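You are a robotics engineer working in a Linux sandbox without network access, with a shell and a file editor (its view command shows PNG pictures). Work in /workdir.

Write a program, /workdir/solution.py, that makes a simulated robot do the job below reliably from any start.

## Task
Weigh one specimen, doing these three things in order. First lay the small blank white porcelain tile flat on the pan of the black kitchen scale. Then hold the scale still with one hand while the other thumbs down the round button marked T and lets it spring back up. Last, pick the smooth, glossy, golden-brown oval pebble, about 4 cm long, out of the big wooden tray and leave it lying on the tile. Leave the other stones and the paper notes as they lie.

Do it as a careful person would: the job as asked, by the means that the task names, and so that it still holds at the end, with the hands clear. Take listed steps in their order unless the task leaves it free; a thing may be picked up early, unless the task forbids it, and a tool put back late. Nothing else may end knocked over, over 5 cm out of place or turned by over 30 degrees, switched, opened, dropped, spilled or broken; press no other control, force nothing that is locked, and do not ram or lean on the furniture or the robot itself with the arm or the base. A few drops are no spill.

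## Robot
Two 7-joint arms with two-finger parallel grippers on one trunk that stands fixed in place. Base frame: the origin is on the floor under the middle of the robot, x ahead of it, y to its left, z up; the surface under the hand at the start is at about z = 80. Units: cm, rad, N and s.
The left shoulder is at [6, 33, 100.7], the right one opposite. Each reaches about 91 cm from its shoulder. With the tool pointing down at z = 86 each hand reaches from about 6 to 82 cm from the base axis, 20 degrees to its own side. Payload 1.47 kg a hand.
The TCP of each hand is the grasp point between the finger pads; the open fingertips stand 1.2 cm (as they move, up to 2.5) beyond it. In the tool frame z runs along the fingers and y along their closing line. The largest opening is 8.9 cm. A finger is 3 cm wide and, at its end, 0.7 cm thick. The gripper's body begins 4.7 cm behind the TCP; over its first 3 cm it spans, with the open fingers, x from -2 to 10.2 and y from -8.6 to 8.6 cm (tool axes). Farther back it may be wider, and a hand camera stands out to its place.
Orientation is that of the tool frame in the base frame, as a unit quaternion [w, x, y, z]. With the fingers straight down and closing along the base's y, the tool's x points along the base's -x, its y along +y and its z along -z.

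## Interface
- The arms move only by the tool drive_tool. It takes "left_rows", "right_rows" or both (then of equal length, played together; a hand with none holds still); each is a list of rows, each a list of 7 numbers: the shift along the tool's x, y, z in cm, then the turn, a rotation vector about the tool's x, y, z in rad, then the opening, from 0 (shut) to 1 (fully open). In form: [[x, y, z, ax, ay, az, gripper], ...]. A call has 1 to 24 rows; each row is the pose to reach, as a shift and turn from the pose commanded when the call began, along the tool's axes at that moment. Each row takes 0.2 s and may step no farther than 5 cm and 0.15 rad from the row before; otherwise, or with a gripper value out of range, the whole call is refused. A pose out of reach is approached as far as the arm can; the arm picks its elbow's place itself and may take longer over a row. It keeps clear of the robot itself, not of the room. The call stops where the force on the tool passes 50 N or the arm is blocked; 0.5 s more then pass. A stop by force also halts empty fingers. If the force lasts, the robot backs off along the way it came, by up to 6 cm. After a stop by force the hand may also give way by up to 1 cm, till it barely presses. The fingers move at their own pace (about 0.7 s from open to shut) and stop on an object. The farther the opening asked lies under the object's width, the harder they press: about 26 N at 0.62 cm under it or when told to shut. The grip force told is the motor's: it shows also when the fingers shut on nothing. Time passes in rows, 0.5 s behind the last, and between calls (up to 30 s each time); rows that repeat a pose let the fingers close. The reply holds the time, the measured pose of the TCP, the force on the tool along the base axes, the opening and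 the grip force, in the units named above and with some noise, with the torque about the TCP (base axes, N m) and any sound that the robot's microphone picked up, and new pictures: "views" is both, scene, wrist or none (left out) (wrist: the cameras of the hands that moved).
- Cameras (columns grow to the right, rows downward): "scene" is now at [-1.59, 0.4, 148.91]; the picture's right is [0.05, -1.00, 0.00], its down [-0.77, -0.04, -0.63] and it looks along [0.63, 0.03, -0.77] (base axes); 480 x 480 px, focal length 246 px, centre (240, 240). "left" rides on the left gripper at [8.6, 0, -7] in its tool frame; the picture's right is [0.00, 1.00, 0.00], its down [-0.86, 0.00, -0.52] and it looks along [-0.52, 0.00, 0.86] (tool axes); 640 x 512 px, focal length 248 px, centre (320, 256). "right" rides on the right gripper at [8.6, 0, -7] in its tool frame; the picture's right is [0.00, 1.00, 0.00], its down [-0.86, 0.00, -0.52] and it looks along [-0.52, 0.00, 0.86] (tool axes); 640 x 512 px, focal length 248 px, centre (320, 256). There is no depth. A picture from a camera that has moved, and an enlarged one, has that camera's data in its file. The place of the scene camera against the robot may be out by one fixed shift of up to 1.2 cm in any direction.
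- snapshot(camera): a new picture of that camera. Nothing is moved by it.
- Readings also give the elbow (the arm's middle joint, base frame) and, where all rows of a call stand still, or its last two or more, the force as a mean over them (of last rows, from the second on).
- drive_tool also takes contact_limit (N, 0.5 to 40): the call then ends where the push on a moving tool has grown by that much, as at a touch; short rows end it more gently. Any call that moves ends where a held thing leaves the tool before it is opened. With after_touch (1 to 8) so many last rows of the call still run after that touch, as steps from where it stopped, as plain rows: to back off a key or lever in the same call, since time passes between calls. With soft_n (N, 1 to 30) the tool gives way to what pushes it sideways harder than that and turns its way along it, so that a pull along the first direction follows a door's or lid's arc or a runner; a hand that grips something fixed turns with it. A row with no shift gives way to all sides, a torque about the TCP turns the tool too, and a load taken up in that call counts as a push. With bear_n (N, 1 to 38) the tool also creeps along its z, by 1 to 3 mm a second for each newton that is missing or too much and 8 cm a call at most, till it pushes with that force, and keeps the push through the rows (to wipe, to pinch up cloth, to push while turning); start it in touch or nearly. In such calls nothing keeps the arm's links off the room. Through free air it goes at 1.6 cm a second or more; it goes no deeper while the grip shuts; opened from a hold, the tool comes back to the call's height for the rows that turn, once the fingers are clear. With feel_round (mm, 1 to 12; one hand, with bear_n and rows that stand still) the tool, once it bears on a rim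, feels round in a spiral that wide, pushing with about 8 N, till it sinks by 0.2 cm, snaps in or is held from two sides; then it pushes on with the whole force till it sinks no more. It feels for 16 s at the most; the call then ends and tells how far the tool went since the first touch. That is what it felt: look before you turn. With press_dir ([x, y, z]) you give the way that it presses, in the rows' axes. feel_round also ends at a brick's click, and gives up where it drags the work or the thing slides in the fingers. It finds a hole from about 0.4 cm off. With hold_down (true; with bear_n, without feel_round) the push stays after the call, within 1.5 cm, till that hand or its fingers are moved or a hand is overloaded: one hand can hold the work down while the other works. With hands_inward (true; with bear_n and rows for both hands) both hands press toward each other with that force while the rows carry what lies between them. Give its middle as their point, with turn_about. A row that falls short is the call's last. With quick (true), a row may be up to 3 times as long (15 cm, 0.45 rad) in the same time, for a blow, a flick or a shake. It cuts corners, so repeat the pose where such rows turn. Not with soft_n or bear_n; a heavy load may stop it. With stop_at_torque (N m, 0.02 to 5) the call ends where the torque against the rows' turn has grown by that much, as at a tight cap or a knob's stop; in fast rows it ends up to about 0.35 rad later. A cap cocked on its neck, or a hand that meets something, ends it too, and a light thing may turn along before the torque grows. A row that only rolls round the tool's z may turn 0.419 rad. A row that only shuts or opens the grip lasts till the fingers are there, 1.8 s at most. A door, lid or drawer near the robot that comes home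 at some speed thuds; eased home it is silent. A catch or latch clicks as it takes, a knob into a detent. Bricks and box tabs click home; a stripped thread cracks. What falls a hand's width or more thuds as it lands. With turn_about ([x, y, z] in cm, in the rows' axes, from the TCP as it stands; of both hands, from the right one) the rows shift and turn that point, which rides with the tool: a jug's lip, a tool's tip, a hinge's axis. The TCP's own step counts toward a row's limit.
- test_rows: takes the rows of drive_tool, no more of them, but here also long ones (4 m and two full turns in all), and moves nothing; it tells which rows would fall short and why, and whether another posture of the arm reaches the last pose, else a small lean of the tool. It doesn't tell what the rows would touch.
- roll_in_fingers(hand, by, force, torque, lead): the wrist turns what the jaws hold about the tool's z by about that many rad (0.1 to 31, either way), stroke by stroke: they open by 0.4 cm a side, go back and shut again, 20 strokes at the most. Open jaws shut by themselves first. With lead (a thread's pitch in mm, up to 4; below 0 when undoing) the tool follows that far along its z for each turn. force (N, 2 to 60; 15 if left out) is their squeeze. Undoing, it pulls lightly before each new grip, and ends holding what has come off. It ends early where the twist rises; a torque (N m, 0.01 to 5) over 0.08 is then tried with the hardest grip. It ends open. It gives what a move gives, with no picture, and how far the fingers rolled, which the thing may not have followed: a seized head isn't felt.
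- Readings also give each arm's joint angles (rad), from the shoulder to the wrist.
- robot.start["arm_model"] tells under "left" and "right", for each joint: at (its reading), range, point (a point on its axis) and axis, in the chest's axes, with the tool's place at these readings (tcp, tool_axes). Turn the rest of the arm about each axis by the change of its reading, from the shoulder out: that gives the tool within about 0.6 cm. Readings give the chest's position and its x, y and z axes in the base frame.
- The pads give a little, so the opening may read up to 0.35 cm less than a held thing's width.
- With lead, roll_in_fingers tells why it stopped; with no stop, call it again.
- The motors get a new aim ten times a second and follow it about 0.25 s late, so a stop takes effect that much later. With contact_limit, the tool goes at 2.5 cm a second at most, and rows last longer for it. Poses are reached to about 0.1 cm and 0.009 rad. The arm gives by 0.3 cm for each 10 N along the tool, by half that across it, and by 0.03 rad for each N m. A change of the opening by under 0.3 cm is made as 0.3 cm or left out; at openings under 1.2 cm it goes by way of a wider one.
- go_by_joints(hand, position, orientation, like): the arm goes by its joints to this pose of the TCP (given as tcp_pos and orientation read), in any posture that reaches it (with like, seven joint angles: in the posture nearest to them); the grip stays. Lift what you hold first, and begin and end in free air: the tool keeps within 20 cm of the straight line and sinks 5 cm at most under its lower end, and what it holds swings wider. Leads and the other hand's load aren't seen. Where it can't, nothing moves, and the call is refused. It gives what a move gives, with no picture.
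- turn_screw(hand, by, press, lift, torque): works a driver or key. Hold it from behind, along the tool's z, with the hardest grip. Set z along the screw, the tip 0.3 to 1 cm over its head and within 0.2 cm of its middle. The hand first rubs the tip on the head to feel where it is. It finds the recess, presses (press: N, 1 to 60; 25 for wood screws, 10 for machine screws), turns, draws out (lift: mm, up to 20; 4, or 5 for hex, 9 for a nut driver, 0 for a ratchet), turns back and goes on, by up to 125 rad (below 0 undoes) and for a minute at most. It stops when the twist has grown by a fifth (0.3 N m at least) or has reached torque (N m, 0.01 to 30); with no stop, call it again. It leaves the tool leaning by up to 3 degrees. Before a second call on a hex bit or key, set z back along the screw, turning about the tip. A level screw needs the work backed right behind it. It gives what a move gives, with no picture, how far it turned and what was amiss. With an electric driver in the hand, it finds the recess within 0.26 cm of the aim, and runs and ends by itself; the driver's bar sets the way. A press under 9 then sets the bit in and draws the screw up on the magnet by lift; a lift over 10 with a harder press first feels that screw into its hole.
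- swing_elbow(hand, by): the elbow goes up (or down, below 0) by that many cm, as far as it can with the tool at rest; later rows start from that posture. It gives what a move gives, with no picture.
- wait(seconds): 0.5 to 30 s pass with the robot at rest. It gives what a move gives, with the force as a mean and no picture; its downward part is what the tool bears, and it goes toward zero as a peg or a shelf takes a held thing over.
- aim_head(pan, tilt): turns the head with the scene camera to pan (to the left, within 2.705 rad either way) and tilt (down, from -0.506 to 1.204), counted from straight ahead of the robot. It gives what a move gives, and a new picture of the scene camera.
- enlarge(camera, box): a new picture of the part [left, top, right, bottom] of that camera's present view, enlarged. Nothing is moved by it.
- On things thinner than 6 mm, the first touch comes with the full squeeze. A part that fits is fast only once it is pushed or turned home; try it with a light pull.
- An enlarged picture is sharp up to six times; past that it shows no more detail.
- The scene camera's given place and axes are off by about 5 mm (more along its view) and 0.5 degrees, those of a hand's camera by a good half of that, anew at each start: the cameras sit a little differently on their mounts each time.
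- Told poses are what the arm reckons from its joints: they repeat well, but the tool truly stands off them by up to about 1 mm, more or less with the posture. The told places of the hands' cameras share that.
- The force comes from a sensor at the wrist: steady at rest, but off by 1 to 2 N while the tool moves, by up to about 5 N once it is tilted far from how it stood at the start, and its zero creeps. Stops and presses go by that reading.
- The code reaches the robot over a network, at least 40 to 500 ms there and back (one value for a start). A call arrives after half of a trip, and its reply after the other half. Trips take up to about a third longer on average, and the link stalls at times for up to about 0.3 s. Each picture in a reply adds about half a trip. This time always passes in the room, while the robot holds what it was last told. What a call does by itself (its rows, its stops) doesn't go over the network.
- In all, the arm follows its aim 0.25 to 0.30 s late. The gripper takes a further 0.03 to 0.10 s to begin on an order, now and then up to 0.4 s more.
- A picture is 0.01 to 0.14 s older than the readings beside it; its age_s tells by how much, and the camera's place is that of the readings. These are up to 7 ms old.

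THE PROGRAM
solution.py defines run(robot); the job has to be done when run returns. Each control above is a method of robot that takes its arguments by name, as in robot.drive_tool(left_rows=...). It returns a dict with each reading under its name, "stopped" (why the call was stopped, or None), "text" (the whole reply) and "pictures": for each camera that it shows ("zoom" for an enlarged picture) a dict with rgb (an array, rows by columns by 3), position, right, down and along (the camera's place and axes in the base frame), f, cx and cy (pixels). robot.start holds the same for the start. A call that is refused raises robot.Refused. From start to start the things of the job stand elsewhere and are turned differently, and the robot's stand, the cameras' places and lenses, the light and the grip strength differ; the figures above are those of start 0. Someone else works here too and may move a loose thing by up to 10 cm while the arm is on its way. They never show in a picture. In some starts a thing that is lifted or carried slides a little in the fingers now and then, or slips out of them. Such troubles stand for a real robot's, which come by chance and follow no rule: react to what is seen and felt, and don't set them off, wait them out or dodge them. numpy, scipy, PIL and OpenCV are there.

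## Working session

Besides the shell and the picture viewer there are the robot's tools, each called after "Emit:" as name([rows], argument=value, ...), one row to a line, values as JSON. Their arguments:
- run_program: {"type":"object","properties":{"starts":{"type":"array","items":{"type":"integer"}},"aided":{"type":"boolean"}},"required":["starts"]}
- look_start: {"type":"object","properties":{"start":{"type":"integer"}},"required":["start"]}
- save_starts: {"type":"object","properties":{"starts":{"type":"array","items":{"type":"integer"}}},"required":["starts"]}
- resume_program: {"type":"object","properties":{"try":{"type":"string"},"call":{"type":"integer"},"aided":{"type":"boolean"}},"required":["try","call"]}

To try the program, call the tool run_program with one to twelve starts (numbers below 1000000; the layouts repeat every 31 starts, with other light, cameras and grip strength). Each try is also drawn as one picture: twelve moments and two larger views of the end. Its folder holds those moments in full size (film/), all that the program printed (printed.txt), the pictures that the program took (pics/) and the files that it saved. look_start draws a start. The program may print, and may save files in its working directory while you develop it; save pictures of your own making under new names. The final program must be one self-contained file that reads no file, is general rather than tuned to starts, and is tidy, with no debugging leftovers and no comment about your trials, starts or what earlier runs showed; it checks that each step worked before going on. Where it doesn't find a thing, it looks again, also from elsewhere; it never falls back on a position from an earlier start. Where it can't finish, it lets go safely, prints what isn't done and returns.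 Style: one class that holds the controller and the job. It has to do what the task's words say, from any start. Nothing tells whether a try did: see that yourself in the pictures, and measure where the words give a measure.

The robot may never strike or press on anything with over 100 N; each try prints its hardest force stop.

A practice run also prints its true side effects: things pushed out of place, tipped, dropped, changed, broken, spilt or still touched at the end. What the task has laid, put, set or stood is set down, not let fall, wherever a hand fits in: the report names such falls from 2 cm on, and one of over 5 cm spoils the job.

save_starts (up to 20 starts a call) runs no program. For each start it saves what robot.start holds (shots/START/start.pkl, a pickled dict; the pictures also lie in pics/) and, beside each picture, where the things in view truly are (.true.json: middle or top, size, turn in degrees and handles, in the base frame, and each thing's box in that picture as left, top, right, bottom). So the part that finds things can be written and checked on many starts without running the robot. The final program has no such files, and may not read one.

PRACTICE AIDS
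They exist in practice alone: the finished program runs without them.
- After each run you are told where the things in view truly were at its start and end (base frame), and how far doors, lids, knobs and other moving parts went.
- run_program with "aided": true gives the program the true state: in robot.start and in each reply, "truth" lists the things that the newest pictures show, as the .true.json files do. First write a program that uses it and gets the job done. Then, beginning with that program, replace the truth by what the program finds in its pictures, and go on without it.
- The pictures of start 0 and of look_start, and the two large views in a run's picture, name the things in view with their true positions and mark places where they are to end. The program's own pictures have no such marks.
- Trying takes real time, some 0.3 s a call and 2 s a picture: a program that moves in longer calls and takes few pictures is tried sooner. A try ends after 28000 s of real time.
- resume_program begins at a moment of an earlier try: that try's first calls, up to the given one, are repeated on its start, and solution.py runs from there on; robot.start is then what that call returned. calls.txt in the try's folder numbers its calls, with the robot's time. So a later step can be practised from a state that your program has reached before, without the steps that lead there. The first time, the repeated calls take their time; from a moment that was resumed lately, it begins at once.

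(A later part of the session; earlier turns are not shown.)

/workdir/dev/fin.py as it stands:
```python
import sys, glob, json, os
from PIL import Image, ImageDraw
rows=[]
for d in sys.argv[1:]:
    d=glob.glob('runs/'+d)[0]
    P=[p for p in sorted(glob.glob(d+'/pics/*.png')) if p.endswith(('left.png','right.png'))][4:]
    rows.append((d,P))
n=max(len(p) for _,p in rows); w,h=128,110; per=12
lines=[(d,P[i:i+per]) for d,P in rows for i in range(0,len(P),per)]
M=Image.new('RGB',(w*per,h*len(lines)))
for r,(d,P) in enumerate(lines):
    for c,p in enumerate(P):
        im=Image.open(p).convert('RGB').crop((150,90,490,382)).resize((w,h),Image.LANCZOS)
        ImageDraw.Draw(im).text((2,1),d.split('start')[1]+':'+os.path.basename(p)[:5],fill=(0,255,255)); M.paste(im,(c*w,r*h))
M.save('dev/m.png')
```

View /workdir/runs/015_start24/film.png

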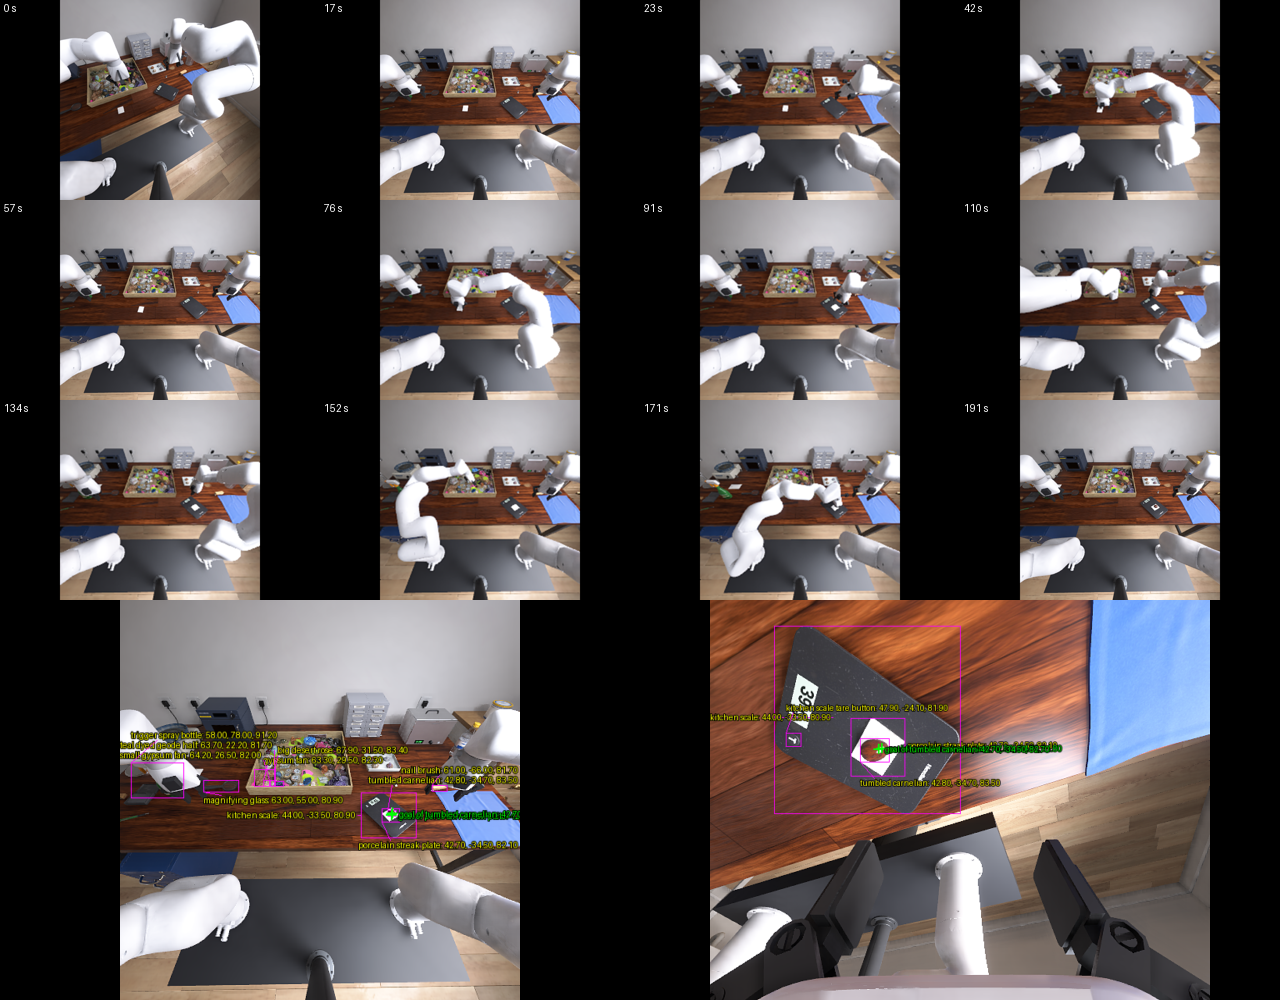

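View /workdir/dev/m.png

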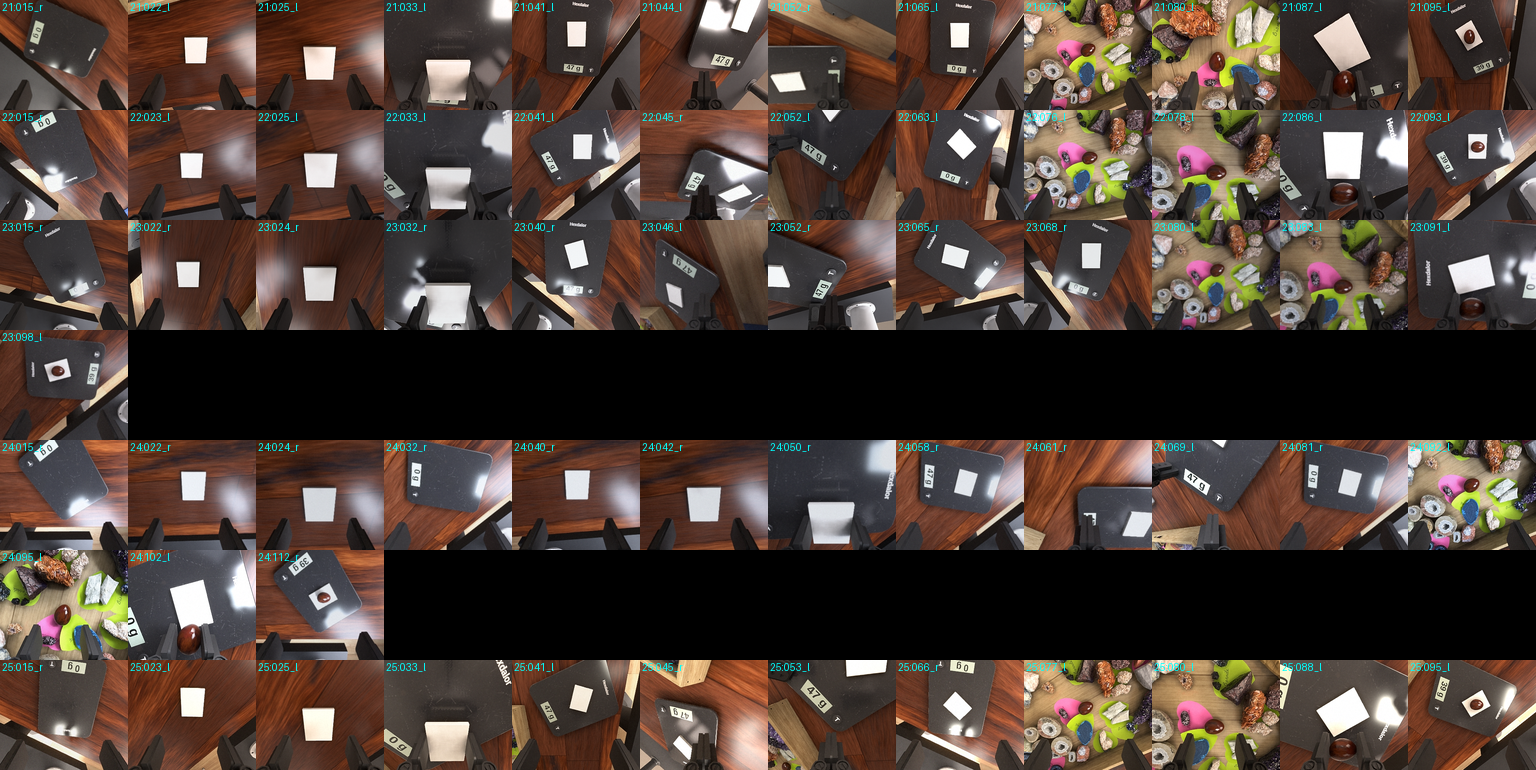

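```bash
cd /workdir && grep -n "def " solution.py | head -100
```

```text
42:    def __init__(self, robot):
58:    def wrap(angle):
62:    def axes_of(poses):
69:    def to_room(place, points):
77:    def to_own(place, points):
84:    def apart(a, b):
88:    def outside(self, place, size, points):
92:    def tip_reach(self, opening):
95:    def backed_off(self, poses, distance):
102:    def at_height(poses, z):
109:    def bearing(self, hand, poses):
113:    def twist(self, hand, poses):
117:    def links(self, hand, joints):
130:    def solve(self, hand, poses):
150:    def arm_balls(self, hand, joints):
165:    def headroom(self, poses):
172:    def meets_tray_wall(self, grips, widths):
182:    def pose(self, hand):
187:    def joints(self, hand):
190:    def width(self, hand):
193:    def force(self, hand):
197:    def is_at(self, hand, goal, tolerance=0.7):
201:    def drive(self, hand, poses, **options):
210:    def move(self, hand, *goals, step=4.0, **options):
232:    def touch(self, hand, goal, force, step=0.2):
237:    def set_opening(self, hand, opening):
242:    def travel(self, hand, goal):
256:    def move_by_joints(self, hand, goal):
269:    def park_pose(self, hand):
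274:    def park(self, *hands):
282:    def other(self, hand):
285:    def strain(self, hand, poses):
295:    def easiest(self, poses, costs):
301:    def looks(self, point, distance, count=3):
321:    def project(view, points):
330:    def ramp(values, zero, one):
333:    def picture(self, camera, box=None):
353:    def masked(self, view, hulls):
361:    def hand_parts(self, hand):
376:    def zoom(self, view, point, span):
386:    def grid(size, detail):
391:    def top_view(self, views, place, size, detail):
409:    def patch(self, points, middle, size, detail):
414:    def slopes(image, blur):
422:    def edges(self, image, shown, zero, one):
427:    def outline(self, shape, weight):
431:    def match(self, views, window, span, detail, yaws, evidence, stencil, extent, count=1):
454:    def best_of(fits):
457:    def work_window(self, near, span):
465:    def calibrate(self, hand):
488:        def misfit(errors):
501:    def tray_evidence(self, colours, shown, detail):
504:    def tray_stencil(self, points, place, detail):
510:    def find_tray(self, views):
519:    def scale_evidence(self, colours, shown, detail):
529:    def scale_stencil(self, points, place, detail):
539:    def fit_scale(self, views, place, span):
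544:    def rough_scale(self, views, near, yaws):
549:    def find_scale(self, views, near=None):
555:    def shifted_scale(self, views):
560:    def scale_has_moved(self, view):
564:    def reads_zero(self, views):
584:    def tile_evidence(self, colours, shown, detail):
591:    def tile_stencil(self, points, place, detail):
598:    def tile_odds(self, place):
603:    def best_tile(self, views, near):
614:    def find_tile(self, views, near=None):
619:    def ground_at(self, point, margin=0):
627:    def pebble_spread(self, view, place, points):
634:    def pebble_evidence(self, colours, shown, detail):
641:    def pebble_stencil(self, view):
642:        def stencil(points, place, detail):
650:    def rest_height(self, point):
655:    def pebble_fits(self, views, middle, span, evidence, stencil):
670:    def find_pebble(self, views, near, span=30, besides=()):
676:    def find_fallen_pebble(self, views):
689:        def evidence(colours, shown, detail):
694:        def stencil(points, place, detail):
704:    def pebble_width(self, turn):
711:    def other_stones(self, view, window, size, detail):
725:    def crowding(self, thing, grips, room, view=None):
748:    def survey(self):
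754:    def look_for(self, find, point, distance, count=3):
762:    def look_around(self, name, find, spots):
770:    def search(self, name, find, *first_spots):
775:    def search_pebble(self):
797:    def scale_views(self):
817:    def follow_scale(self, view):
825:    def plan_transfer(self, thing, ground, gap, options, costs, goal):
835:        def poses_at(point, heading, pitch, width, shift):
868:    def failures_at(self, place):
871:    def holds(self, hand):
874:    def close_on(self, hand, grip, width):
888:    def let_go(self, hand):
894:    def away_from_scale(self, point):
900:    def lift(self, hand, ground):
907:    def carry(self, hand, goal, foot):
924:    def set_down(self, hand, end, foot, goal, locate):
943:    def put_down(self, hand):
949:    def transfer(self, hand, grip, width, ground, end, goal, locate):
```

```bash
cd /workdir && sed -n 868,1040p solution.py; for r in 014_start16 014_start17 015_start24; do echo == $r; ls runs/$r/pics/*.png | xargs -n1 basename | tr '\n' ' '; echo; ls runs/$r/film | tr '\n' ' '; echo; done; cat runs/015_start24/pics/024_right.json
```

```text
    def failures_at(self, place):
        return sum(self.apart(place, failed) < 2 for failed in self.failed_grips)

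    def holds(self, hand):
        return self.opening[hand] == 0 and self.width(hand) > 1.5 and self.now[f"{hand}_gripper_force"] > 8

    def close_on(self, hand, grip, width):
        """Go down around the thing and shut the fingers; tell whether they hold it.

        They shut fully only on something solid, so that they never pinch up what lies under them.
        """
        self.move(hand, grip + 3 * self.UP, grip, step=0.4, contact_limit=3)
        if self.pose(hand)[2] < grip[2] + min(0.6 + 0.4 * self.failures_at(grip), 2.2):
            if self.now["stopped"]:
                self.move(hand, self.pose(hand) + 0.25 * self.UP)
            opening, narrow = self.opening[hand], width - 1.8
            self.set_opening(hand, narrow)
            self.set_opening(hand, 0 if self.width(hand) > narrow + 0.3 else opening)
        return self.holds(hand)

    def let_go(self, hand):
        """Open a little and draw the fingers back."""
        if self.holds(hand):
            self.set_opening(hand, self.width(hand) + 1.5)
        self.move(hand, self.pose(hand) + 6 * self.UP, step=2.0)

    def away_from_scale(self, point):
        """The level direction that leads straight off the scale's nearest side."""
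        own = self.to_own(self.scale, point)
        side = np.eye(2)[np.argmax(np.abs(own) - np.array(self.SCALE_SIZE) / 2)] * np.sign(own)
        return np.array([*self.to_room([0, 0, 0, self.scale[3]], side), 0, 0, 0])

    def lift(self, hand, ground):
        """Raise what was gripped. The scale's top overhangs, so a thing beside it is first drawn clear."""
        pose = self.pose(hand)
        if ground < self.TRAY_FLOOR and self.outside(self.scale, self.SCALE_SIZE, pose) < 6:
            self.touch(hand, pose + 2.5 * self.away_from_scale(pose) + 0.1 * self.UP, 4, step=0.5)
        return self.holds(hand) and self.move(hand, self.pose(hand) + 3 * self.UP, step=1.5) and self.holds(hand)

    def carry(self, hand, goal, foot):
        """Carry what the hand holds to a pose, low but over the scale and the tray's rim.

        foot is how far the thing's underside lies below the TCP.
        """
        start = self.pose(hand)
        shares = np.linspace(0, 1, 12)[:, None]
        path = start + shares * (goal - start)
        twists = self.twist(hand, np.array([start, goal]))
        path[:, 3] = self.bearing(hand, path) + twists[0] + shares[:, 0] * (twists[1] - twists[0])
        by_tray = self.outside(self.tray, self.TRAY_SIZE, path) < 6
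        by_tray[1:] |= by_tray[:-1].copy()
        by_tray[:-1] |= by_tray[1:].copy()
        path[:, 2] = foot + np.where(by_tray, self.TRAY_RIM + 1.2, self.SCALE_TOP + 1.8)
        path[-1, 2] = max(path[-1, 2], goal[2])
        return self.move(hand, *path, goal, step=3.0) and self.holds(hand)

    def set_down(self, hand, end, foot, goal, locate):
        """Carry the thing to its goal and lower it till it rests; locate(view) tells where the goal is now.

        The hand first stops short of the goal, where its load doesn't hide the goal from its camera.
        """
        short_of = np.array([-4 * np.cos(end[3]), -4 * np.sin(end[3]), 1.8, 0, 0, 0])
        for _ in range(4):
            if not self.carry(hand, end + short_of, foot):
                return False
            before, goal = goal, locate(self.picture(hand))
            if goal is None:
                return False
            end = end + [*(goal - before)[:2], 0, 0, 0, 0]
            if self.apart(goal, before) < 2:
                break
        if not (self.move(hand, end + 1.2 * self.UP, step=1.5) and self.holds(hand)):
            return False
        return self.touch(hand, end - 0.8 * self.UP, 2.5, step=0.15) and self.holds(hand)

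    def put_down(self, hand):
        """Lower whatever the hand still holds onto what lies under it, and let go."""
        if self.holds(hand):
            self.touch(hand, self.at_height(self.pose(hand), self.TABLE + 1.5), 2.5, step=0.3)
        self.let_go(hand)

    def transfer(self, hand, grip, width, ground, end, goal, locate):
        """Grip the thing and set it down on its goal, or else put it back; tell whether it felt right."""
        unloaded = self.force(hand)
        if not (self.close_on(hand, grip, width) and self.lift(hand, ground) and unloaded - self.force(hand) < 1.8):
            self.failed_grips.append(grip)
        elif self.set_down(hand, end, grip[2] - ground, goal, locate):
            self.let_go(hand)
            return True
        elif self.holds(hand):
            self.carry(hand, grip + 2 * self.UP, grip[2] - ground)
        self.put_down(hand)
        return False

    # ------------------------------------------------------------------ step 1: the tile

    def pan(self):
        return self.to_room(self.scale, self.PAN)

    def locate_pan(self, view):
        self.follow_scale(view)
        return self.pan()

    def tile_corners(self):
        return self.to_room(self.tile, np.array([(1, 1), (1, -1), (-1, 1), (-1, -1)]) * self.TILE_SIZE[:2] / 2)

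    def tile_is_on_pan(self, margin):
        if self.tile is None or self.tile[2] < self.SCALE_TOP:
            return False
        return self.outside([*self.pan(), self.scale[3]], self.PAN_SIZE, self.tile_corners()).max() < -margin

    def push_tile_off_edge(self):
        """A tile that leans on the scale with no room for the fingers is pushed outward by its raised end."""
        outward = self.away_from_scale(self.tile)[:3]
        behind = self.FINGER_THICKNESS + 1.0 - ((self.tile_corners() - self.tile[:3]) @ outward).min()
        length = behind - self.outside(self.scale, self.SCALE_SIZE, self.tile) + 0.8
        heading = np.arctan2(outward[1], outward[0])
        angles = np.array([(heading + turn, pitch, 0) for turn in (-PI / 2, PI / 2) for pitch in (0, 0.25)])
        poses = self.poke_poses(self.at_height(self.tile[:3] - behind * outward, self.BUTTON_TOP + 0.1), angles)
        choice = self.easiest(poses, 3 * poses[:, 4])
        if choice is None:
            raise RuntimeError("the tile lies where it can't be gripped")
        hand, pose = choice
        self.park(self.other(hand))
        self.opening[hand] = 0
        self.travel(hand, pose + 5 * self.UP)
        self.set_opening(hand, 0)
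        if not self.touch(hand, pose, 2.5, step=0.4):
            self.touch(hand, pose + [*length * outward, 0, 0, 0], 6, step=0.4)
        self.let_go(hand)

    def lay_tile(self):
        """Go to the tile, looking again on the way, and take it to the pan."""
        self.tile = self.search("tile", self.find_tile, self.scale)
        for distance in (11, 4.5, 4.5, 4.5, 4.5):
            options = np.array([(self.tile[3] + turn, width, shift) for turn, width in zip((0, PI / 2), self.TILE_SIZE)
                                for shift in (0, -1, 1, -2, 2)])
            crowding, ground = self.crowding(self.tile, options, 2.2), self.ground_at(self.tile, 0.7)
            on_edge = -1.5 < self.outside(self.scale, self.SCALE_SIZE, self.tile) < 3.5
            if distance < 5 and on_edge and crowding.min() > 0:
                self.push_tile_off_edge()
                break
            costs = 0.5 * (options[:, 1] + np.abs(options[:, 2])) + 3 * (crowding > 0) + 20 * crowding
            hand, grip, width, end = self.plan_transfer(self.tile, ground, 0.1, options, costs, self.pan())
            self.park(self.other(hand))
            self.opening[hand] = width + 2.0
            arrived = self.travel(hand, self.backed_off(grip, distance))
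            expected, seen = self.tile, self.find_tile([self.picture(hand)], self.tile)
            self.tile = self.look_for(self.find_tile, expected, 13)[0] if seen is None else seen
            if self.tile is None:
                break
            same = seen is not None and self.apart(seen, expected) < 0.7 and abs(np.sin(seen[3] - expected[3])) < 0.15
            if distance < 5 and arrived and same:
                grip[:2] += (seen - expected)[:2] / 2
                return self.transfer(hand, grip, width, ground, end, self.pan(), self.locate_pan)
        return False

    # ------------------------------------------------------------------ step 2: the tare

    def poke_poses(self, point, angles):
        """Poses that put the lowest edge of the shut fingers on the point."""
        poses = np.hstack([np.zeros((len(angles), 3)), angles])
        axes = self.axes_of(poses)
        sides = -np.sign(np.round(axes[:, 2, :2], 1))
        tips = np.insert(sides * [self.FINGER_HALF_WIDTH, self.FINGER_THICKNESS], 2, self.tip_reach(0), axis=1)
        poses[:, :3] = point - (axes @ tips[..., None])[..., 0]
        return poses

    def tare_points(self):
        """Where to hold and where to press. The hold is beside the display, where it isn't weighed."""
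        hold, button = self.to_room(self.scale, [self.HOLD_SPOT, self.BUTTON])
        return hold, self.at_height(button, self.BUTTON_TOP)

== 014_start16
000_left.png 000_right.png 000_scene.png 001_left.png 002_right.png 009_scene.png 010_scene.png 011_zoom.png 012_zoom.png 015_right.png 017_scene.png 018_zoom.png 019_zoom.png 021_left.png 024_left.png 036_right.png 039_scene.png 040_zoom.png 041_zoom.png 044_right.png 046_right.png 054_right.png 062_right.png 066_left.png 073_right.png 083_left.png 086_scene.png 087_zoom.png 088_zoom.png 089_scene.png 090_zoom.png 091_zoom.png 092_zoom.png 093_zoom.png 095_left.png 098_left.png 105_left.png 112_left.png 
00_0s.png 01_18s.png 02_24s.png 03_43s.png 04_61s.png 05_76s.png 06_88s.png 07_111s.png 08_139s.png 09_150s.png 10_169s.png 11_195s.png 
== 014_start17
000_left.png 000_right.png 000_scene.png 001_left.png 002_right.png 009_scene.png 010_scene.png 011_zoom.png 012_zoom.png 015_right.png 017_scene.png 018_zoom.png 019_zoom.png 021_left.png 024_left.png 036_right.png 038_scene.png 039_zoom.png 040_zoom.png 043_right.png 045_right.png 053_right.png 061_right.png 064_right.png 072_left.png 084_right.png 087_scene.png 088_zoom.png 089_zoom.png 090_scene.png 091_zoom.png 092_zoom.png 093_zoom.png 094_zoom.png 096_left.png 099_left.png 106_left.png 113_left.png 
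00_0s.png 01_17s.png 02_23s.png 03_40s.png 04_58s.png 05_80s.png 06_92s.png 07_109s.png 08_131s.png 09_144s.png 10_163s.png 11_187s.png 
== 015_start24
000_left.png 000_right.png 000_scene.png 001_left.png 002_right.png 009_scene.png 010_scene.png 011_zoom.png 012_zoom.png 015_right.png 017_scene.png 018_zoom.png 019_zoom.png 022_right.png 024_right.png 032_right.png 035_scene.png 036_zoom.png 037_zoom.png 040_right.png 042_right.png 050_right.png 058_right.png 061_right.png 069_left.png 081_right.png 083_scene.png 084_zoom.png 085_zoom.png 086_scene.png 087_zoom.png 088_zoom.png 089_zoom.png 090_zoom.png 092_left.png 095_left.png 102_left.png 112_right.png 
00_0s.png 01_17s.png 02_23s.png 03_42s.png 04_57s.png 05_76s.png 06_91s.png 07_110s.png 08_134s.png 09_152s.png 10_171s.png 11_191s.png 
{"position": [51.6, 13.5, 94.04], "right": [-0.0341, -0.9994, -0.0034], "down": [-0.859, 0.0275, 0.5114], "along": [-0.5109, 0.0204, -0.8594], "f": 247.6, "cx": 320.0, "cy": 256.0, "age_s": 0.019}
```

Emit:
run_program(starts=[26,27,28,29,30], aided=false)

```text
start 26: the program ran to its end; ended at 149 s after 75 calls; force stops 0; side effects: none; picture: runs/016_start26/film.png
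truly, at the start (base frame, cm): porcelain streak plate middle [54.6, 37.2, 80.3], turned -102.0 degrees; kitchen scale pan top [44.0, 6.7, 81.8], turned -116.0 degrees; kitchen scale middle [42.4, 7.5, 80.9], turned -116.0 degrees; kitchen scale tare button middle [32.3, 6.4, 81.9], slid to -0.0 (shut 0.0, open 0.2); tumbled carnelian middle [77.3, 13.1, 82.0], turned -90.0 degrees; round desert rose middle [65.5, 41.0, 82.7], turned -90.0 degrees; curled pink heart note middle [66.5, 45.6, 81.6], its own corners [[64.4, 46.1, 83.6], [64.4, 43.7, 80.8], [69.0, 44.4, 80.8], [69.0, 46.2, 82.8]], 62% lying open; gypsum fan middle [68.4, 39.4, 82.3], turned -90.0 degrees; dark blue dyed geode half middle [66.1, 29.9, 81.7], turned -90.0 degrees; small gypsum fan middle [69.3, 36.5, 82.0], turned -90.0 degrees; teal dyed geode half middle [68.7, 32.2, 81.7], turned -90.0 degrees; pink geodes note middle [67.5, 30.3, 80.8], its own corners [[64.6, 32.6, 80.8], [65.4, 27.7, 80.8], [69.7, 27.7, 80.8], [70.5, 32.6, 80.8]], 100% lying open; big desert rose middle [72.9, 41.4, 83.4], turned -90.0 degrees; brown chalcedony nodule middle [72.8, 34.3, 82.2], turned -90.0 degrees; small grey geode half middle [70.4, 26.9, 81.6], turned -90.0 degrees; narrow geode half middle [67.6, 23.2, 81.7], turned -90.0 degrees
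truly, at the end (base frame, cm): porcelain streak plate middle [44.3, 6.3, 82.1], turned -150.0 degrees; kitchen scale pan top [44.0, 6.7, 81.8], turned -116.0 degrees; kitchen scale middle [42.4, 7.5, 80.9], turned -116.0 degrees; kitchen scale tare button middle [32.3, 6.4, 81.9], slid to -0.0 (shut 0.0, open 0.2); tumbled carnelian middle [44.3, 6.2, 83.5], turned -90.0 degrees; round desert rose middle [65.5, 41.0, 82.7], turned -90.0 degrees; microfibre cloth middle [48.0, -70.1, 80.3], its own corners [[31.5, -53.2, 80.3], [31.3, -85.5, 80.4], [63.6, -86.3, 80.3], [63.8, -54.0, 80.5]], 100% lying open; curled pink heart note middle [66.5, 45.6, 81.6], its own corners [[64.4, 46.1, 83.6], [64.4, 43.7, 80.8], [69.0, 44.4, 80.8], [69.0, 46.2, 82.8]], 62% lying open; nail brush middle [66.0, -56.0, 81.7], turned -80.0 degrees; gypsum fan middle [68.4, 39.4, 82.3], turned -90.0 degrees; dark blue dyed geode half middle [66.1, 29.9, 81.7], turned -90.0 degrees; small gypsum fan middle [69.3, 36.5, 82.0], turned -90.0 degrees; teal dyed geode half middle [68.7, 32.2, 81.7], turned -90.0 degrees; pink geodes note middle [67.5, 30.3, 80.8], its own corners [[64.6, 32.6, 80.8], [65.4, 27.7, 80.8], [69.7, 27.7, 80.8], [70.5, 32.6, 80.8]], 100% lying open; big desert rose middle [72.9, 41.4, 83.4], turned -90.0 degrees; magnifying glass middle [68.0, 65.0, 80.9], turned -82.0 degrees
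truly, parts that move: kitchen scale tare button slides from 0 (shut) to 2 (open) mm: -0 at the start, -0 to 2 on the way, -0 at the end
Done: the pebble lies on the tile, on the tared scale.

start 27: the program ran to its end; ended at 254 s after 122 calls; force stops 0; side effects: none; picture: runs/016_start27/film.png
truly, at the start (base frame, cm): porcelain streak plate middle [38.3, -0.9, 80.3], turned -19.0 degrees; kitchen scale pan top [31.8, -25.8, 81.8], turned 150.0 degrees; kitchen scale middle [32.7, -24.2, 80.9], turned 150.0 degrees; kitchen scale tare button middle [32.2, -14.0, 81.9], slid to -0.0 (shut 0.0, open 0.2); tumbled carnelian middle [67.3, 3.1, 82.0], turned -90.0 degrees; peach stilbite on basalt middle [56.8, 3.2, 82.0], turned -90.0 degrees; green stilbite note middle [56.2, 3.4, 80.8], its own corners [[54.0, 6.4, 80.8], [53.9, 0.6, 80.8], [59.1, 1.6, 80.8], [58.8, 5.5, 80.8]], 100% lying open; bismuth crystal middle [57.2, -4.4, 81.6], turned -90.0 degrees; green bismuth note middle [57.4, -3.0, 80.8], its own corners [[55.1, -0.7, 80.9], [54.6, -4.9, 80.8], [59.8, -5.7, 80.8], [59.6, -0.3, 80.8]], 100% lying open; red agate geode middle [56.5, 10.5, 81.9], turned -90.0 degrees; big amethyst cluster middle [56.2, -12.3, 82.9], turned -90.0 degrees; alabaster slab middle [60.9, -3.0, 81.4], turned -90.0 degrees; narrow geode half middle [57.6, 13.2, 81.7], turned -90.0 degrees; long dark amethyst middle [60.5, -9.1, 82.4], turned -90.0 degrees; blue agate slice middle [61.4, 6.5, 81.1], turned -90.0 degrees; green magnesite note middle [62.3, -1.9, 80.8], its own corners [[59.3, 0.3, 80.9], [60.0, -4.4, 80.8], [64.0, -5.2, 80.8], [64.9, 0.7, 80.8]], 100% lying open
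truly, at the end (base frame, cm): porcelain streak plate middle [32.3, -26.0, 82.1], turned -46.0 degrees; kitchen scale pan top [31.8, -25.8, 81.8], turned 150.0 degrees; kitchen scale middle [32.7, -24.2, 80.9], turned 150.0 degrees; kitchen scale tare button middle [32.2, -14.0, 81.9], slid to -0.0 (shut 0.0, open 0.2); tumbled carnelian middle [32.3, -26.1, 83.5], turned -109.0 degrees; curled pink heart note middle [56.5, 35.6, 81.6], its own corners [[54.4, 36.1, 83.6], [54.4, 33.7, 80.8], [59.0, 34.4, 80.8], [59.0, 36.2, 82.8]], 62% lying open; round desert rose middle [55.5, 31.0, 82.7], turned -90.0 degrees; steel pin magnet middle [59.0, -44.0, 81.3], turned -90.0 degrees; magnifying glass middle [58.0, 55.0, 80.9], turned -82.0 degrees; gypsum fan middle [58.3, 29.4, 82.3], turned -90.0 degrees; nail brush middle [56.0, -66.0, 81.7], turned -80.0 degrees; big desert rose middle [62.9, 31.4, 83.4], turned -90.0 degrees; small gypsum fan middle [59.2, 26.5, 82.0], turned -90.0 degrees; teal dyed geode half middle [58.7, 22.2, 81.7], turned -90.0 degrees; dark blue dyed geode half middle [56.1, 19.9, 81.7], turned -90.0 degrees; trigger spray bottle middle [53.0, 78.0, 91.2], turned -90.0 degrees
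truly, parts that move: kitchen scale tare button slides from 0 (shut) to 2 (open) mm: -0 at the start, -0 to 2 on the way, -0 at the end; spray bottle trigger turns from 0 (shut) to 20 (open) degrees: -0 at the start, -0 to -0 on the way, -0 at the end
Done: the pebble lies on the tile, on the tared scale.

start 28: the program ran to its end; ended at 152 s after 77 calls; force stops 0; side effects: none; picture: runs/016_start28/film.png
truly, at the start (base frame, cm): porcelain streak plate middle [38.5, 12.6, 80.3], turned 82.0 degrees; kitchen scale pan top [36.8, -25.2, 81.8], turned -164.0 degrees; kitchen scale middle [36.3, -23.5, 80.9], turned -164.0 degrees; kitchen scale tare button middle [28.6, -16.8, 81.9], slid to -0.0 (shut 0.0, open 0.2); tumbled carnelian middle [72.3, 8.1, 82.0], turned -90.0 degrees; peach stilbite on basalt middle [61.8, 8.2, 82.0], turned -90.0 degrees; red agate geode middle [61.5, 15.5, 81.9], turned -90.0 degrees; green stilbite note middle [61.2, 8.4, 80.8], its own corners [[59.0, 11.4, 80.8], [58.9, 5.6, 80.8], [64.1, 6.6, 80.8], [63.8, 10.5, 80.8]], 100% lying open; narrow geode half middle [62.6, 18.2, 81.7], turned -90.0 degrees; green bismuth note middle [62.4, 2.0, 80.8], its own corners [[60.1, 4.3, 80.9], [59.6, 0.1, 80.8], [64.8, -0.7, 80.8], [64.6, 4.7, 80.8]], 100% lying open; bismuth crystal middle [62.2, 0.6, 81.6], turned -90.0 degrees; dark blue dyed geode half middle [61.1, 24.9, 81.7], turned -90.0 degrees; blue agate slice middle [66.4, 11.5, 81.1], turned -90.0 degrees; wide pink geode half middle [67.2, 18.1, 82.2], turned -90.0 degrees; alabaster slab middle [65.9, 2.0, 81.4], turned -90.0 degrees; big amethyst cluster middle [61.2, -7.3, 82.9], turned -90.0 degrees
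truly, at the end (base frame, cm): porcelain streak plate middle [37.0, -25.1, 82.1], turned 30.0 degrees; kitchen scale pan top [36.8, -25.2, 81.8], turned -164.0 degrees; kitchen scale middle [36.3, -23.5, 80.9], turned -164.0 degrees; kitchen scale tare button middle [28.6, -16.8, 81.9], slid to -0.0 (shut 0.0, open 0.2); tumbled carnelian middle [37.0, -25.1, 83.5], turned -135.0 degrees; round desert rose middle [60.5, 36.0, 82.7], turned -90.0 degrees; curled pink heart note middle [61.5, 40.6, 81.6], its own corners [[59.4, 41.1, 83.6], [59.4, 38.7, 80.8], [64.0, 39.4, 80.8], [64.0, 41.2, 82.8]], 62% lying open; gypsum fan middle [63.3, 34.4, 82.3], turned -90.0 degrees; nail brush middle [61.0, -61.0, 81.7], turned -80.0 degrees; magnifying glass middle [63.0, 60.0, 80.9], turned -82.0 degrees; small gypsum fan middle [64.2, 31.5, 82.0], turned -90.0 degrees; dark blue dyed geode half middle [61.1, 24.9, 81.7], turned -90.0 degrees; teal dyed geode half middle [63.7, 27.2, 81.7], turned -90.0 degrees; microfibre cloth middle [43.0, -75.1, 80.3], its own corners [[26.5, -58.1, 80.3], [26.3, -90.5, 80.4], [58.6, -91.3, 80.3], [58.8, -59.0, 80.5]], 100% lying open; big desert rose middle [67.9, 36.4, 83.4], turned -90.0 degrees; pink geodes note middle [62.5, 25.3, 80.8], its own corners [[59.6, 27.6, 80.8], [60.4, 22.7, 80.8], [64.7, 22.7, 80.8], [65.5, 27.6, 80.8]], 100% lying open
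truly, parts that move: kitchen scale tare button slides from 0 (shut) to 2 (open) mm: -0 at the start, -0 to 2 on the way, -0 at the end
Done: the pebble lies on the tile, on the tared scale.

start 29: the program ran to its end; ended at 149 s after 74 calls; force stops 0; side effects: none; picture: runs/016_start29/film.png
truly, at the start (base frame, cm): porcelain streak plate middle [46.1, 22.5, 80.3], turned 71.0 degrees; kitchen scale pan top [43.9, -20.8, 81.8], turned -100.0 degrees; kitchen scale middle [42.1, -20.5, 80.9], turned -100.0 degrees; kitchen scale tare button middle [32.7, -24.4, 81.9], slid to -0.0 (shut 0.0, open 0.2); tumbled carnelian middle [72.3, 13.1, 82.0], turned -90.0 degrees; peach stilbite on basalt middle [61.8, 13.2, 82.0], turned -90.0 degrees; green stilbite note middle [61.2, 13.4, 80.8], its own corners [[59.0, 16.4, 80.8], [58.9, 10.6, 80.8], [64.1, 11.6, 80.8], [63.8, 15.5, 80.8]], 100% lying open; red agate geode middle [61.5, 20.5, 81.9], turned -90.0 degrees; bismuth crystal middle [62.2, 5.6, 81.6], turned -90.0 degrees; green bismuth note middle [62.4, 7.0, 80.8], its own corners [[60.1, 9.3, 80.9], [59.6, 5.1, 80.8], [64.8, 4.3, 80.8], [64.6, 9.7, 80.8]], 100% lying open; narrow geode half middle [62.6, 23.2, 81.7], turned -90.0 degrees; big amethyst cluster middle [61.2, -2.3, 82.9], turned -90.0 degrees; alabaster slab middle [65.9, 7.0, 81.4], turned -90.0 degrees; blue agate slice middle [66.4, 16.5, 81.1], turned -90.0 degrees; long dark amethyst middle [65.5, 0.9, 82.4], turned -90.0 degrees; green magnesite note middle [67.3, 8.1, 80.8], its own corners [[64.3, 10.3, 80.9], [65.0, 5.6, 80.8], [69.0, 4.8, 80.8], [69.9, 10.7, 80.8]], 100% lying open
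truly, at the end (base frame, cm): porcelain streak plate middle [44.0, -20.7, 82.1], turned 30.0 degrees; kitchen scale pan top [43.9, -20.8, 81.8], turned -100.0 degrees; kitchen scale middle [42.1, -20.5, 80.9], turned -100.0 degrees; kitchen scale tare button middle [32.7, -24.4, 81.9], slid to -0.0 (shut 0.0, open 0.2); tumbled carnelian middle [44.1, -20.7, 83.5], turned -135.0 degrees; round desert rose middle [60.5, 41.0, 82.7], turned -90.0 degrees; curled pink heart note middle [61.5, 45.6, 81.6], its own corners [[59.4, 46.1, 83.6], [59.4, 43.7, 80.8], [64.0, 44.4, 80.8], [64.0, 46.2, 82.8]], 62% lying open; nail brush middle [61.0, -56.0, 81.7], turned -80.0 degrees; gypsum fan middle [63.4, 39.4, 82.3], turned -90.0 degrees; microfibre cloth middle [43.0, -70.1, 80.3], its own corners [[26.5, -53.1, 80.3], [26.3, -85.5, 80.4], [58.6, -86.3, 80.3], [58.8, -54.0, 80.5]], 100% lying open; dark blue dyed geode half middle [61.1, 29.9, 81.7], turned -90.0 degrees; small gypsum fan middle [64.3, 36.5, 82.0], turned -90.0 degrees; teal dyed geode half middle [63.7, 32.2, 81.7], turned -90.0 degrees; steel pin magnet middle [64.0, -34.0, 81.3], turned -90.0 degrees; pink geodes note middle [62.5, 30.3, 80.8], its own corners [[59.6, 32.6, 80.8], [60.4, 27.7, 80.8], [64.7, 27.7, 80.8], [65.5, 32.6, 80.8]], 100% lying open; big desert rose middle [67.9, 41.4, 83.4], turned -90.0 degrees
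truly, parts that move: kitchen scale tare button slides from 0 (shut) to 2 (open) mm: -0 at the start, -0 to 2 on the way, -0 at the end
Done: the pebble lies on the tile, on the tared scale.

start 30: the program ran to its end; ended at 146 s after 76 calls; force stops 0; side effects: none; picture: runs/016_start30/film.png
truly, at the start (base frame, cm): porcelain streak plate middle [44.9, 13.4, 80.3], turned 0.0 degrees; kitchen scale pan top [34.8, -11.0, 81.8], turned 77.0 degrees; kitchen scale middle [36.6, -11.4, 80.9], turned 77.0 degrees; kitchen scale tare button middle [46.2, -8.0, 81.9], slid to -0.0 (shut 0.0, open 0.2); tumbled carnelian middle [72.3, 8.1, 82.0], turned -90.0 degrees; dark blue dyed geode half middle [61.1, 24.9, 81.7], turned -90.0 degrees; red agate geode middle [61.5, 15.5, 81.9], turned -90.0 degrees; narrow geode half middle [62.6, 18.2, 81.7], turned -90.0 degrees; pink geodes note middle [62.5, 25.3, 80.8], its own corners [[59.6, 27.6, 80.8], [60.4, 22.7, 80.8], [64.7, 22.7, 80.8], [65.5, 27.6, 80.8]], 100% lying open; peach stilbite on basalt middle [61.8, 8.2, 82.0], turned -90.0 degrees; teal dyed geode half middle [63.7, 27.2, 81.7], turned -90.0 degrees; green stilbite note middle [61.2, 8.4, 80.8], its own corners [[59.0, 11.4, 80.8], [58.9, 5.6, 80.8], [64.1, 6.7, 80.8], [63.8, 10.5, 80.8]], 100% lying open; small grey geode half middle [65.4, 21.9, 81.6], turned -90.0 degrees; round desert rose middle [60.5, 36.0, 82.7], turned -90.0 degrees; wide pink geode half middle [67.2, 18.1, 82.2], turned -90.0 degrees; small gypsum fan middle [64.2, 31.5, 82.0], turned -90.0 degrees
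truly, at the end (base frame, cm): porcelain streak plate middle [34.9, -11.0, 82.1], turned -30.0 degrees; kitchen scale pan top [34.8, -11.0, 81.8], turned 77.0 degrees; kitchen scale middle [36.6, -11.4, 80.9], turned 77.0 degrees; kitchen scale tare button middle [46.2, -8.0, 81.9], slid to -0.0 (shut 0.0, open 0.2); tumbled carnelian middle [34.9, -11.2, 83.5], turned -135.0 degrees; round desert rose middle [60.5, 36.0, 82.7], turned -90.0 degrees; curled pink heart note middle [61.5, 40.6, 81.6], its own corners [[59.4, 41.2, 83.6], [59.4, 38.7, 80.8], [64.0, 39.4, 80.8], [64.0, 41.3, 82.8]], 62% lying open; gypsum fan middle [63.3, 34.5, 82.3], turned -90.0 degrees; nail brush middle [61.0, -61.0, 81.7], turned -80.0 degrees; magnifying glass middle [63.0, 60.0, 80.9], turned -82.0 degrees; small gypsum fan middle [64.2, 31.5, 82.0], turned -90.0 degrees; dark blue dyed geode half middle [61.1, 24.9, 81.7], turned -90.0 degrees; teal dyed geode half middle [63.7, 27.2, 81.7], turned -90.0 degrees; big desert rose middle [67.9, 36.5, 83.4], turned -90.0 degrees; microfibre cloth middle [43.1, -75.1, 80.3], its own corners [[26.5, -58.1, 80.3], [26.3, -90.5, 80.4], [58.6, -91.3, 80.3], [58.8, -59.0, 80.5]], 100% lying open; pink geodes note middle [62.5, 25.3, 80.8], its own corners [[59.6, 27.6, 80.8], [60.4, 22.7, 80.8], [64.7, 22.7, 80.8], [65.5, 27.6, 80.8]], 100% lying open
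truly, parts that move: kitchen scale tare button slides from 0 (shut) to 2 (open) mm: -0 at the start, -0 to 2 on the way, -0 at the end
Done: the pebble lies on the tile, on the tared scale.
```

```bash
cd /workdir && python3 dev/fin.py 016_start26 016_start27 016_start28 016_start29 016_start30 && cat runs/016_start27/calls.txt | tr '\n' ';'; echo; ls runs/016_start27/pics/*.png | xargs -n1 basename | tr '\n' ' '; echo; sed -n 1040,1210p solution.py
```

```text
1 0.1 s snapshot;2 0.4 s snapshot;3 4.5 s drive_tool;4 8.4 s drive_tool;5 12.3 s drive_tool;6 16.2 s drive_tool;7 17.6 s aim_head;8 17.8 s snapshot;9 18.1 s enlarge;10 18.4 s enlarge;11 25.0 s drive_tool;12 25.2 s snapshot;13 31.5 s drive_tool;14 31.6 s snapshot;15 31.9 s enlarge;16 32.2 s enlarge;17 37.5 s drive_tool;18 37.6 s snapshot;19 40.1 s drive_tool;20 40.3 s snapshot;21 44.4 s drive_tool;22 46.1 s drive_tool;23 47.6 s drive_tool;24 49.3 s drive_tool;25 51.2 s drive_tool;26 53.8 s drive_tool;27 54.0 s snapshot;28 60.7 s drive_tool;29 60.9 s snapshot;30 61.2 s enlarge;31 61.5 s enlarge;32 67.0 s drive_tool;33 67.2 s snapshot;34 69.8 s drive_tool;35 70.0 s snapshot;36 74.3 s drive_tool;37 76.2 s drive_tool;38 78.1 s drive_tool;39 80.0 s drive_tool;40 82.8 s drive_tool;41 83.2 s snapshot;42 90.1 s drive_tool;43 90.3 s snapshot;44 90.5 s enlarge;45 90.8 s enlarge;46 96.0 s drive_tool;47 96.2 s snapshot;48 98.7 s drive_tool;49 98.9 s snapshot;50 103.1 s drive_tool;51 105.0 s drive_tool;52 106.5 s drive_tool;53 108.2 s drive_tool;54 110.4 s drive_tool;55 112.3 s drive_tool;56 114.3 s drive_tool;57 114.5 s snapshot;58 121.5 s drive_tool;59 121.6 s snapshot;60 121.9 s enlarge;61 122.2 s enlarge;62 128.1 s drive_tool;63 128.2 s snapshot;64 130.7 s drive_tool;65 130.9 s snapshot;66 135.2 s drive_tool;67 137.0 s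 drive_tool;68 138.6 s drive_tool;69 140.8 s drive_tool;70 142.6 s drive_tool;71 144.9 s drive_tool;72 145.1 s snapshot;73 148.1 s drive_tool;74 150.8 s drive_tool;75 152.5 s drive_tool;76 154.4 s drive_tool;77 156.4 s drive_tool;78 156.6 s snapshot;79 164.0 s drive_tool;80 166.8 s drive_tool;81 167.0 s snapshot;82 170.3 s drive_tool;83 173.0 s drive_tool;84 174.5 s drive_tool;85 177.6 s drive_tool;86 180.7 s drive_tool;87 180.9 s snapshot;88 184.2 s drive_tool;89 187.5 s drive_tool;90 189.1 s drive_tool;91 191.4 s drive_tool;92 193.7 s drive_tool;93 196.7 s drive_tool;94 199.2 s drive_tool;95 199.4 s snapshot;96 204.9 s drive_tool;97 207.8 s drive_tool;98 208.0 s snapshot;99 208.2 s enlarge;100 208.5 s enlarge;101 209.4 s snapshot;102 209.7 s enlarge;103 210.0 s enlarge;104 210.2 s enlarge;105 210.5 s enlarge;106 215.2 s drive_tool;107 215.3 s snapshot;108 219.3 s drive_tool;109 219.5 s snapshot;110 224.0 s drive_tool;111 225.7 s drive_tool;112 227.2 s drive_tool;113 228.9 s drive_tool;114 233.2 s drive_tool;115 233.4 s snapshot;116 237.3 s drive_tool;117 240.0 s drive_tool;118 241.8 s drive_tool;119 243.7 s drive_tool;120 245.5 s drive_tool;121 245.7 s snapshot;122 253.4 s drive_tool;
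000_left.png 000_right.png 000_scene.png 001_left.png 002_right.png 009_scene.png 010_scene.png 011_zoom.png 012_zoom.png 015_right.png 018_scene.png 019_zoom.png 020_zoom.png 023_left.png 025_left.png 034_left.png 037_scene.png 038_zoom.png 039_zoom.png 042_left.png 044_left.png 052_left.png 055_scene.png 056_zoom.png 057_zoom.png 060_left.png 062_left.png 072_left.png 075_scene.png 076_zoom.png 077_zoom.png 080_left.png 082_left.png 091_left.png 098_left.png 102_right.png 109_left.png 119_left.png 123_scene.png 124_zoom.png 125_zoom.png 126_scene.png 127_zoom.png 128_zoom.png 129_zoom.png 130_zoom.png 132_left.png 134_left.png 141_left.png 148_left.png 

    def plan_tare(self):
        """Choose which hand holds and which presses, and their poses, with room between the arms."""
        leans = [(0, 0)] + [lean for a in (0.25, 0.5) for lean in ((a, 0), (0, a), (0, -a))] + [(-0.25, 0), (0.7, 0)]
        angles = np.array([(self.scale[3] + turn, *lean) for turn in np.arange(16) * PI / 8 for lean in leans])
        best = np.inf, None
        for holder in self.HANDS:
            options = []
            for hand, point, weight in zip((holder, self.other(holder)), self.tare_points(), (1, 2)):
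                poses = self.poke_poses(point, angles)
                cost = self.strain(hand, poses) + weight * np.abs(poses[:, 4:]).sum(1)
                usable = np.isfinite(cost) & self.solve(hand, self.backed_off(poses, 5))[1] & (self.headroom(poses) > 1)
                if usable.any():
                    joints = self.solve(hand, poses[usable])[0]
                    options.append((poses[usable], cost[usable], *self.arm_balls(hand, joints)))
            if len(options) < 2:
                continue
            (holds, hold_costs, hold_balls, radii), (presses, press_costs, press_balls, _) = options
            for hold, hold_cost, balls in zip(holds, hold_costs, hold_balls):
                room = (np.linalg.norm(press_balls[:, :, None] - balls, axis=-1) - radii[:, None] - radii).min((1, 2))
                total = hold_cost + press_costs + 0.6 * np.clip(5.5 - room, 0, None) + np.where(room > 1, 0, np.inf)
                if total.min() < best[0]:
                    best = total.min(), (holder, hold, presses[np.argmin(total)])
        if best[1] is None:
            raise RuntimeError("the two hands don't both reach the scale")
        return best[1]

    def come_down_on_scale(self, hand, pose):
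        """Bring the shut fingers into touch at a pose; tell whether the scale was still there."""
        self.opening[hand] = 0
        if not self.travel(hand, self.backed_off(pose, 6)):
            return False
        self.set_opening(hand, 0)
        if self.scale_has_moved(self.picture(hand)):
            return False
        self.move(hand, pose + 1.2 * self.UP, step=1.5)
        return self.touch(hand, pose - self.UP, 2.5, step=0.15) and abs(self.pose(hand)[2] - pose[2] + 0.1) < 0.6

    def push(self, hand, force, **options):
        """Push straight down with that force where the hand stands; tell whether it is borne."""
        pose = self.pose(hand)
        down = self.axes_of(pose).T @ [0, 0, -1]
        self.drive(hand, np.tile(pose, (4, 1)), bear_n=force, press_dir=down.tolist(), **options)
        return self.force(hand) > force / 2

    def tare(self):
        """Hold the scale down with one hand while the other pushes the button to its stop and lifts off."""
        holder, hold, press = self.plan_tare()
        presser = self.other(holder)
        self.park(presser)
        pressed = (self.come_down_on_scale(holder, hold) and self.push(holder, 10, hold_down=True)
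                   and self.come_down_on_scale(presser, press) and self.force(holder) > 5
                   and self.push(presser, min(14 + 11 * self.presses, 36)))
        for hand in (presser, holder):
            if self.pose(hand)[2] < self.TRAY_RIM + 4:
                raised = self.pose(hand) + 2 * self.UP
                self.move(hand, raised, self.backed_off(raised, 3), step=1.0)
        self.presses += pressed
        return pressed

    # ------------------------------------------------------------------ step 3: the pebble

    def pebble_is_on_tile(self):
        return self.pebble is not None and self.outside(self.tile, self.TILE_SIZE, self.pebble) < -1.0

    def tile_top(self):
        return self.at_height(self.tile[:3], self.SCALE_TOP + self.TILE_SIZE[2])

    def locate_tile(self, view):
        """Where the tile's top is now; a tile that can't be made out is taken to have stayed on its pan."""
        on_scale = self.to_own(self.scale, self.tile)
        self.follow_scale(view)
        expected = np.array([*self.to_room(self.scale, on_scale)[:2], *self.tile[2:]])
        tile = self.find_tile([view], expected)
        self.tile = expected if tile is None else tile
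        return self.tile_top() if self.tile_is_on_pan(0) else None

    def lay_pebble(self):
        """Go to the pebble, looking again on the way, and take it to the tile."""
        if self.pebble is None:
            self.pebble = self.search_pebble()
        on_table, view = self.ground_at(self.pebble) == self.TABLE, None
        for attempt in range(4):
            expected = self.pebble
            if not on_table:
                self.pebble, view = self.look_for(self.find_pebble, expected, 13)
                if self.pebble is None:
                    self.look_alikes.append(expected)
                    break
            options = np.array([(self.pebble[3] + turn, self.pebble_width(turn), shift)
                                for turn in np.arange(12) * PI / 12 for shift in (0, -0.7, 0.7)])
            turns, slack = options[:, 0] - self.pebble[3], 3.0 if on_table else 1.6
            costs = (12 * self.crowding(self.pebble, options, slack / 2 + 1, view) + 1.2 * np.abs(options[:, 2])
                     + 0.6 * np.abs(np.sin(2 * turns)) + 0.3 * np.cos(turns) ** 2)
            ground = self.pebble[2] - self.PEBBLE_RADII[2]
            hand, grip, width, end = self.plan_transfer(self.pebble, ground, 0.25, options, costs, self.tile_top())
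            self.park(self.other(hand))
            self.opening[hand] = width + slack
            self.travel(hand, self.backed_off(grip, 5.5))
            if not on_table:
                seen = self.find_pebble([self.picture(hand)], self.pebble)
                if seen is not None and self.apart(seen, self.pebble) < 0.8:
                    grip[:2] += (seen - self.pebble)[:2] / 2
                elif attempt == 0 or self.apart(expected, self.pebble) > 0.8:
                    continue
            return self.transfer(hand, grip, width, ground, end, self.tile_top(), self.locate_tile)
        return False

    # ------------------------------------------------------------------ the job

    def get_ready(self):
        for hand in self.HANDS:
            self.calibrate(hand)
        self.park(*self.HANDS)
        for pan, tilt in self.HEAD_AIMS:
            self.now = self.robot.aim_head(pan=pan, tilt=tilt)
            views = self.survey()
            self.tray = self.find_tray(views)
            if self.tray is not None:
                self.scale = self.find_scale(views)
                return
        raise RuntimeError("the tray can't be found")

    def steps_seen(self, views, felt):
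        """How many steps the pictures show as done; the tare counts only once the button was pressed."""
        self.tile = self.find_tile(views, self.scale)
        if not self.tile_is_on_pan(0 if felt else 1.0):
            return 0
        if self.done < 2:
            return 2 if felt == 2 and (self.reads_zero(views) or self.presses > 2) else 1
        self.pebble = self.find_pebble(views, self.scale)
        return 3 if self.pebble_is_on_tile() else 2

    def check(self, felt):
        """Look at the scale until it shows as many steps done as the hands have felt."""
        for views in self.scale_views():
            seen = self.steps_seen(views, felt)
            if seen >= felt:
                break
        self.done = seen

    def work(self):
        """Do the next step that isn't done yet, and check the scale after each."""
        self.get_ready()
        self.check(0)
        for _ in range(20):
            if self.done == 0:
                self.check(int(self.lay_tile()))
            elif self.done == 1:
                self.check(1 + self.tare())
            else:
                self.check(2 + self.lay_pebble())
            if self.done == 3:
                return
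        raise RuntimeError("too many tries")

    def run(self):
        try:
            self.work()
        except (RuntimeError, self.robot.Refused) as trouble:
            steps = ("lay the tile on the pan", "tare the scale", "lay the pebble on the tile")
            print(f"Stopped: {trouble}. Not done: {'; '.join(steps[self.done:])}.")
            for hand in self.HANDS:
                if not self.is_at(hand, self.park_pose(hand)):
                    self.put_down(hand)
        else:
            print("Done: the pebble lies on the tile, on the tared scale.")
        self.park(*self.HANDS)


def run(robot):
```

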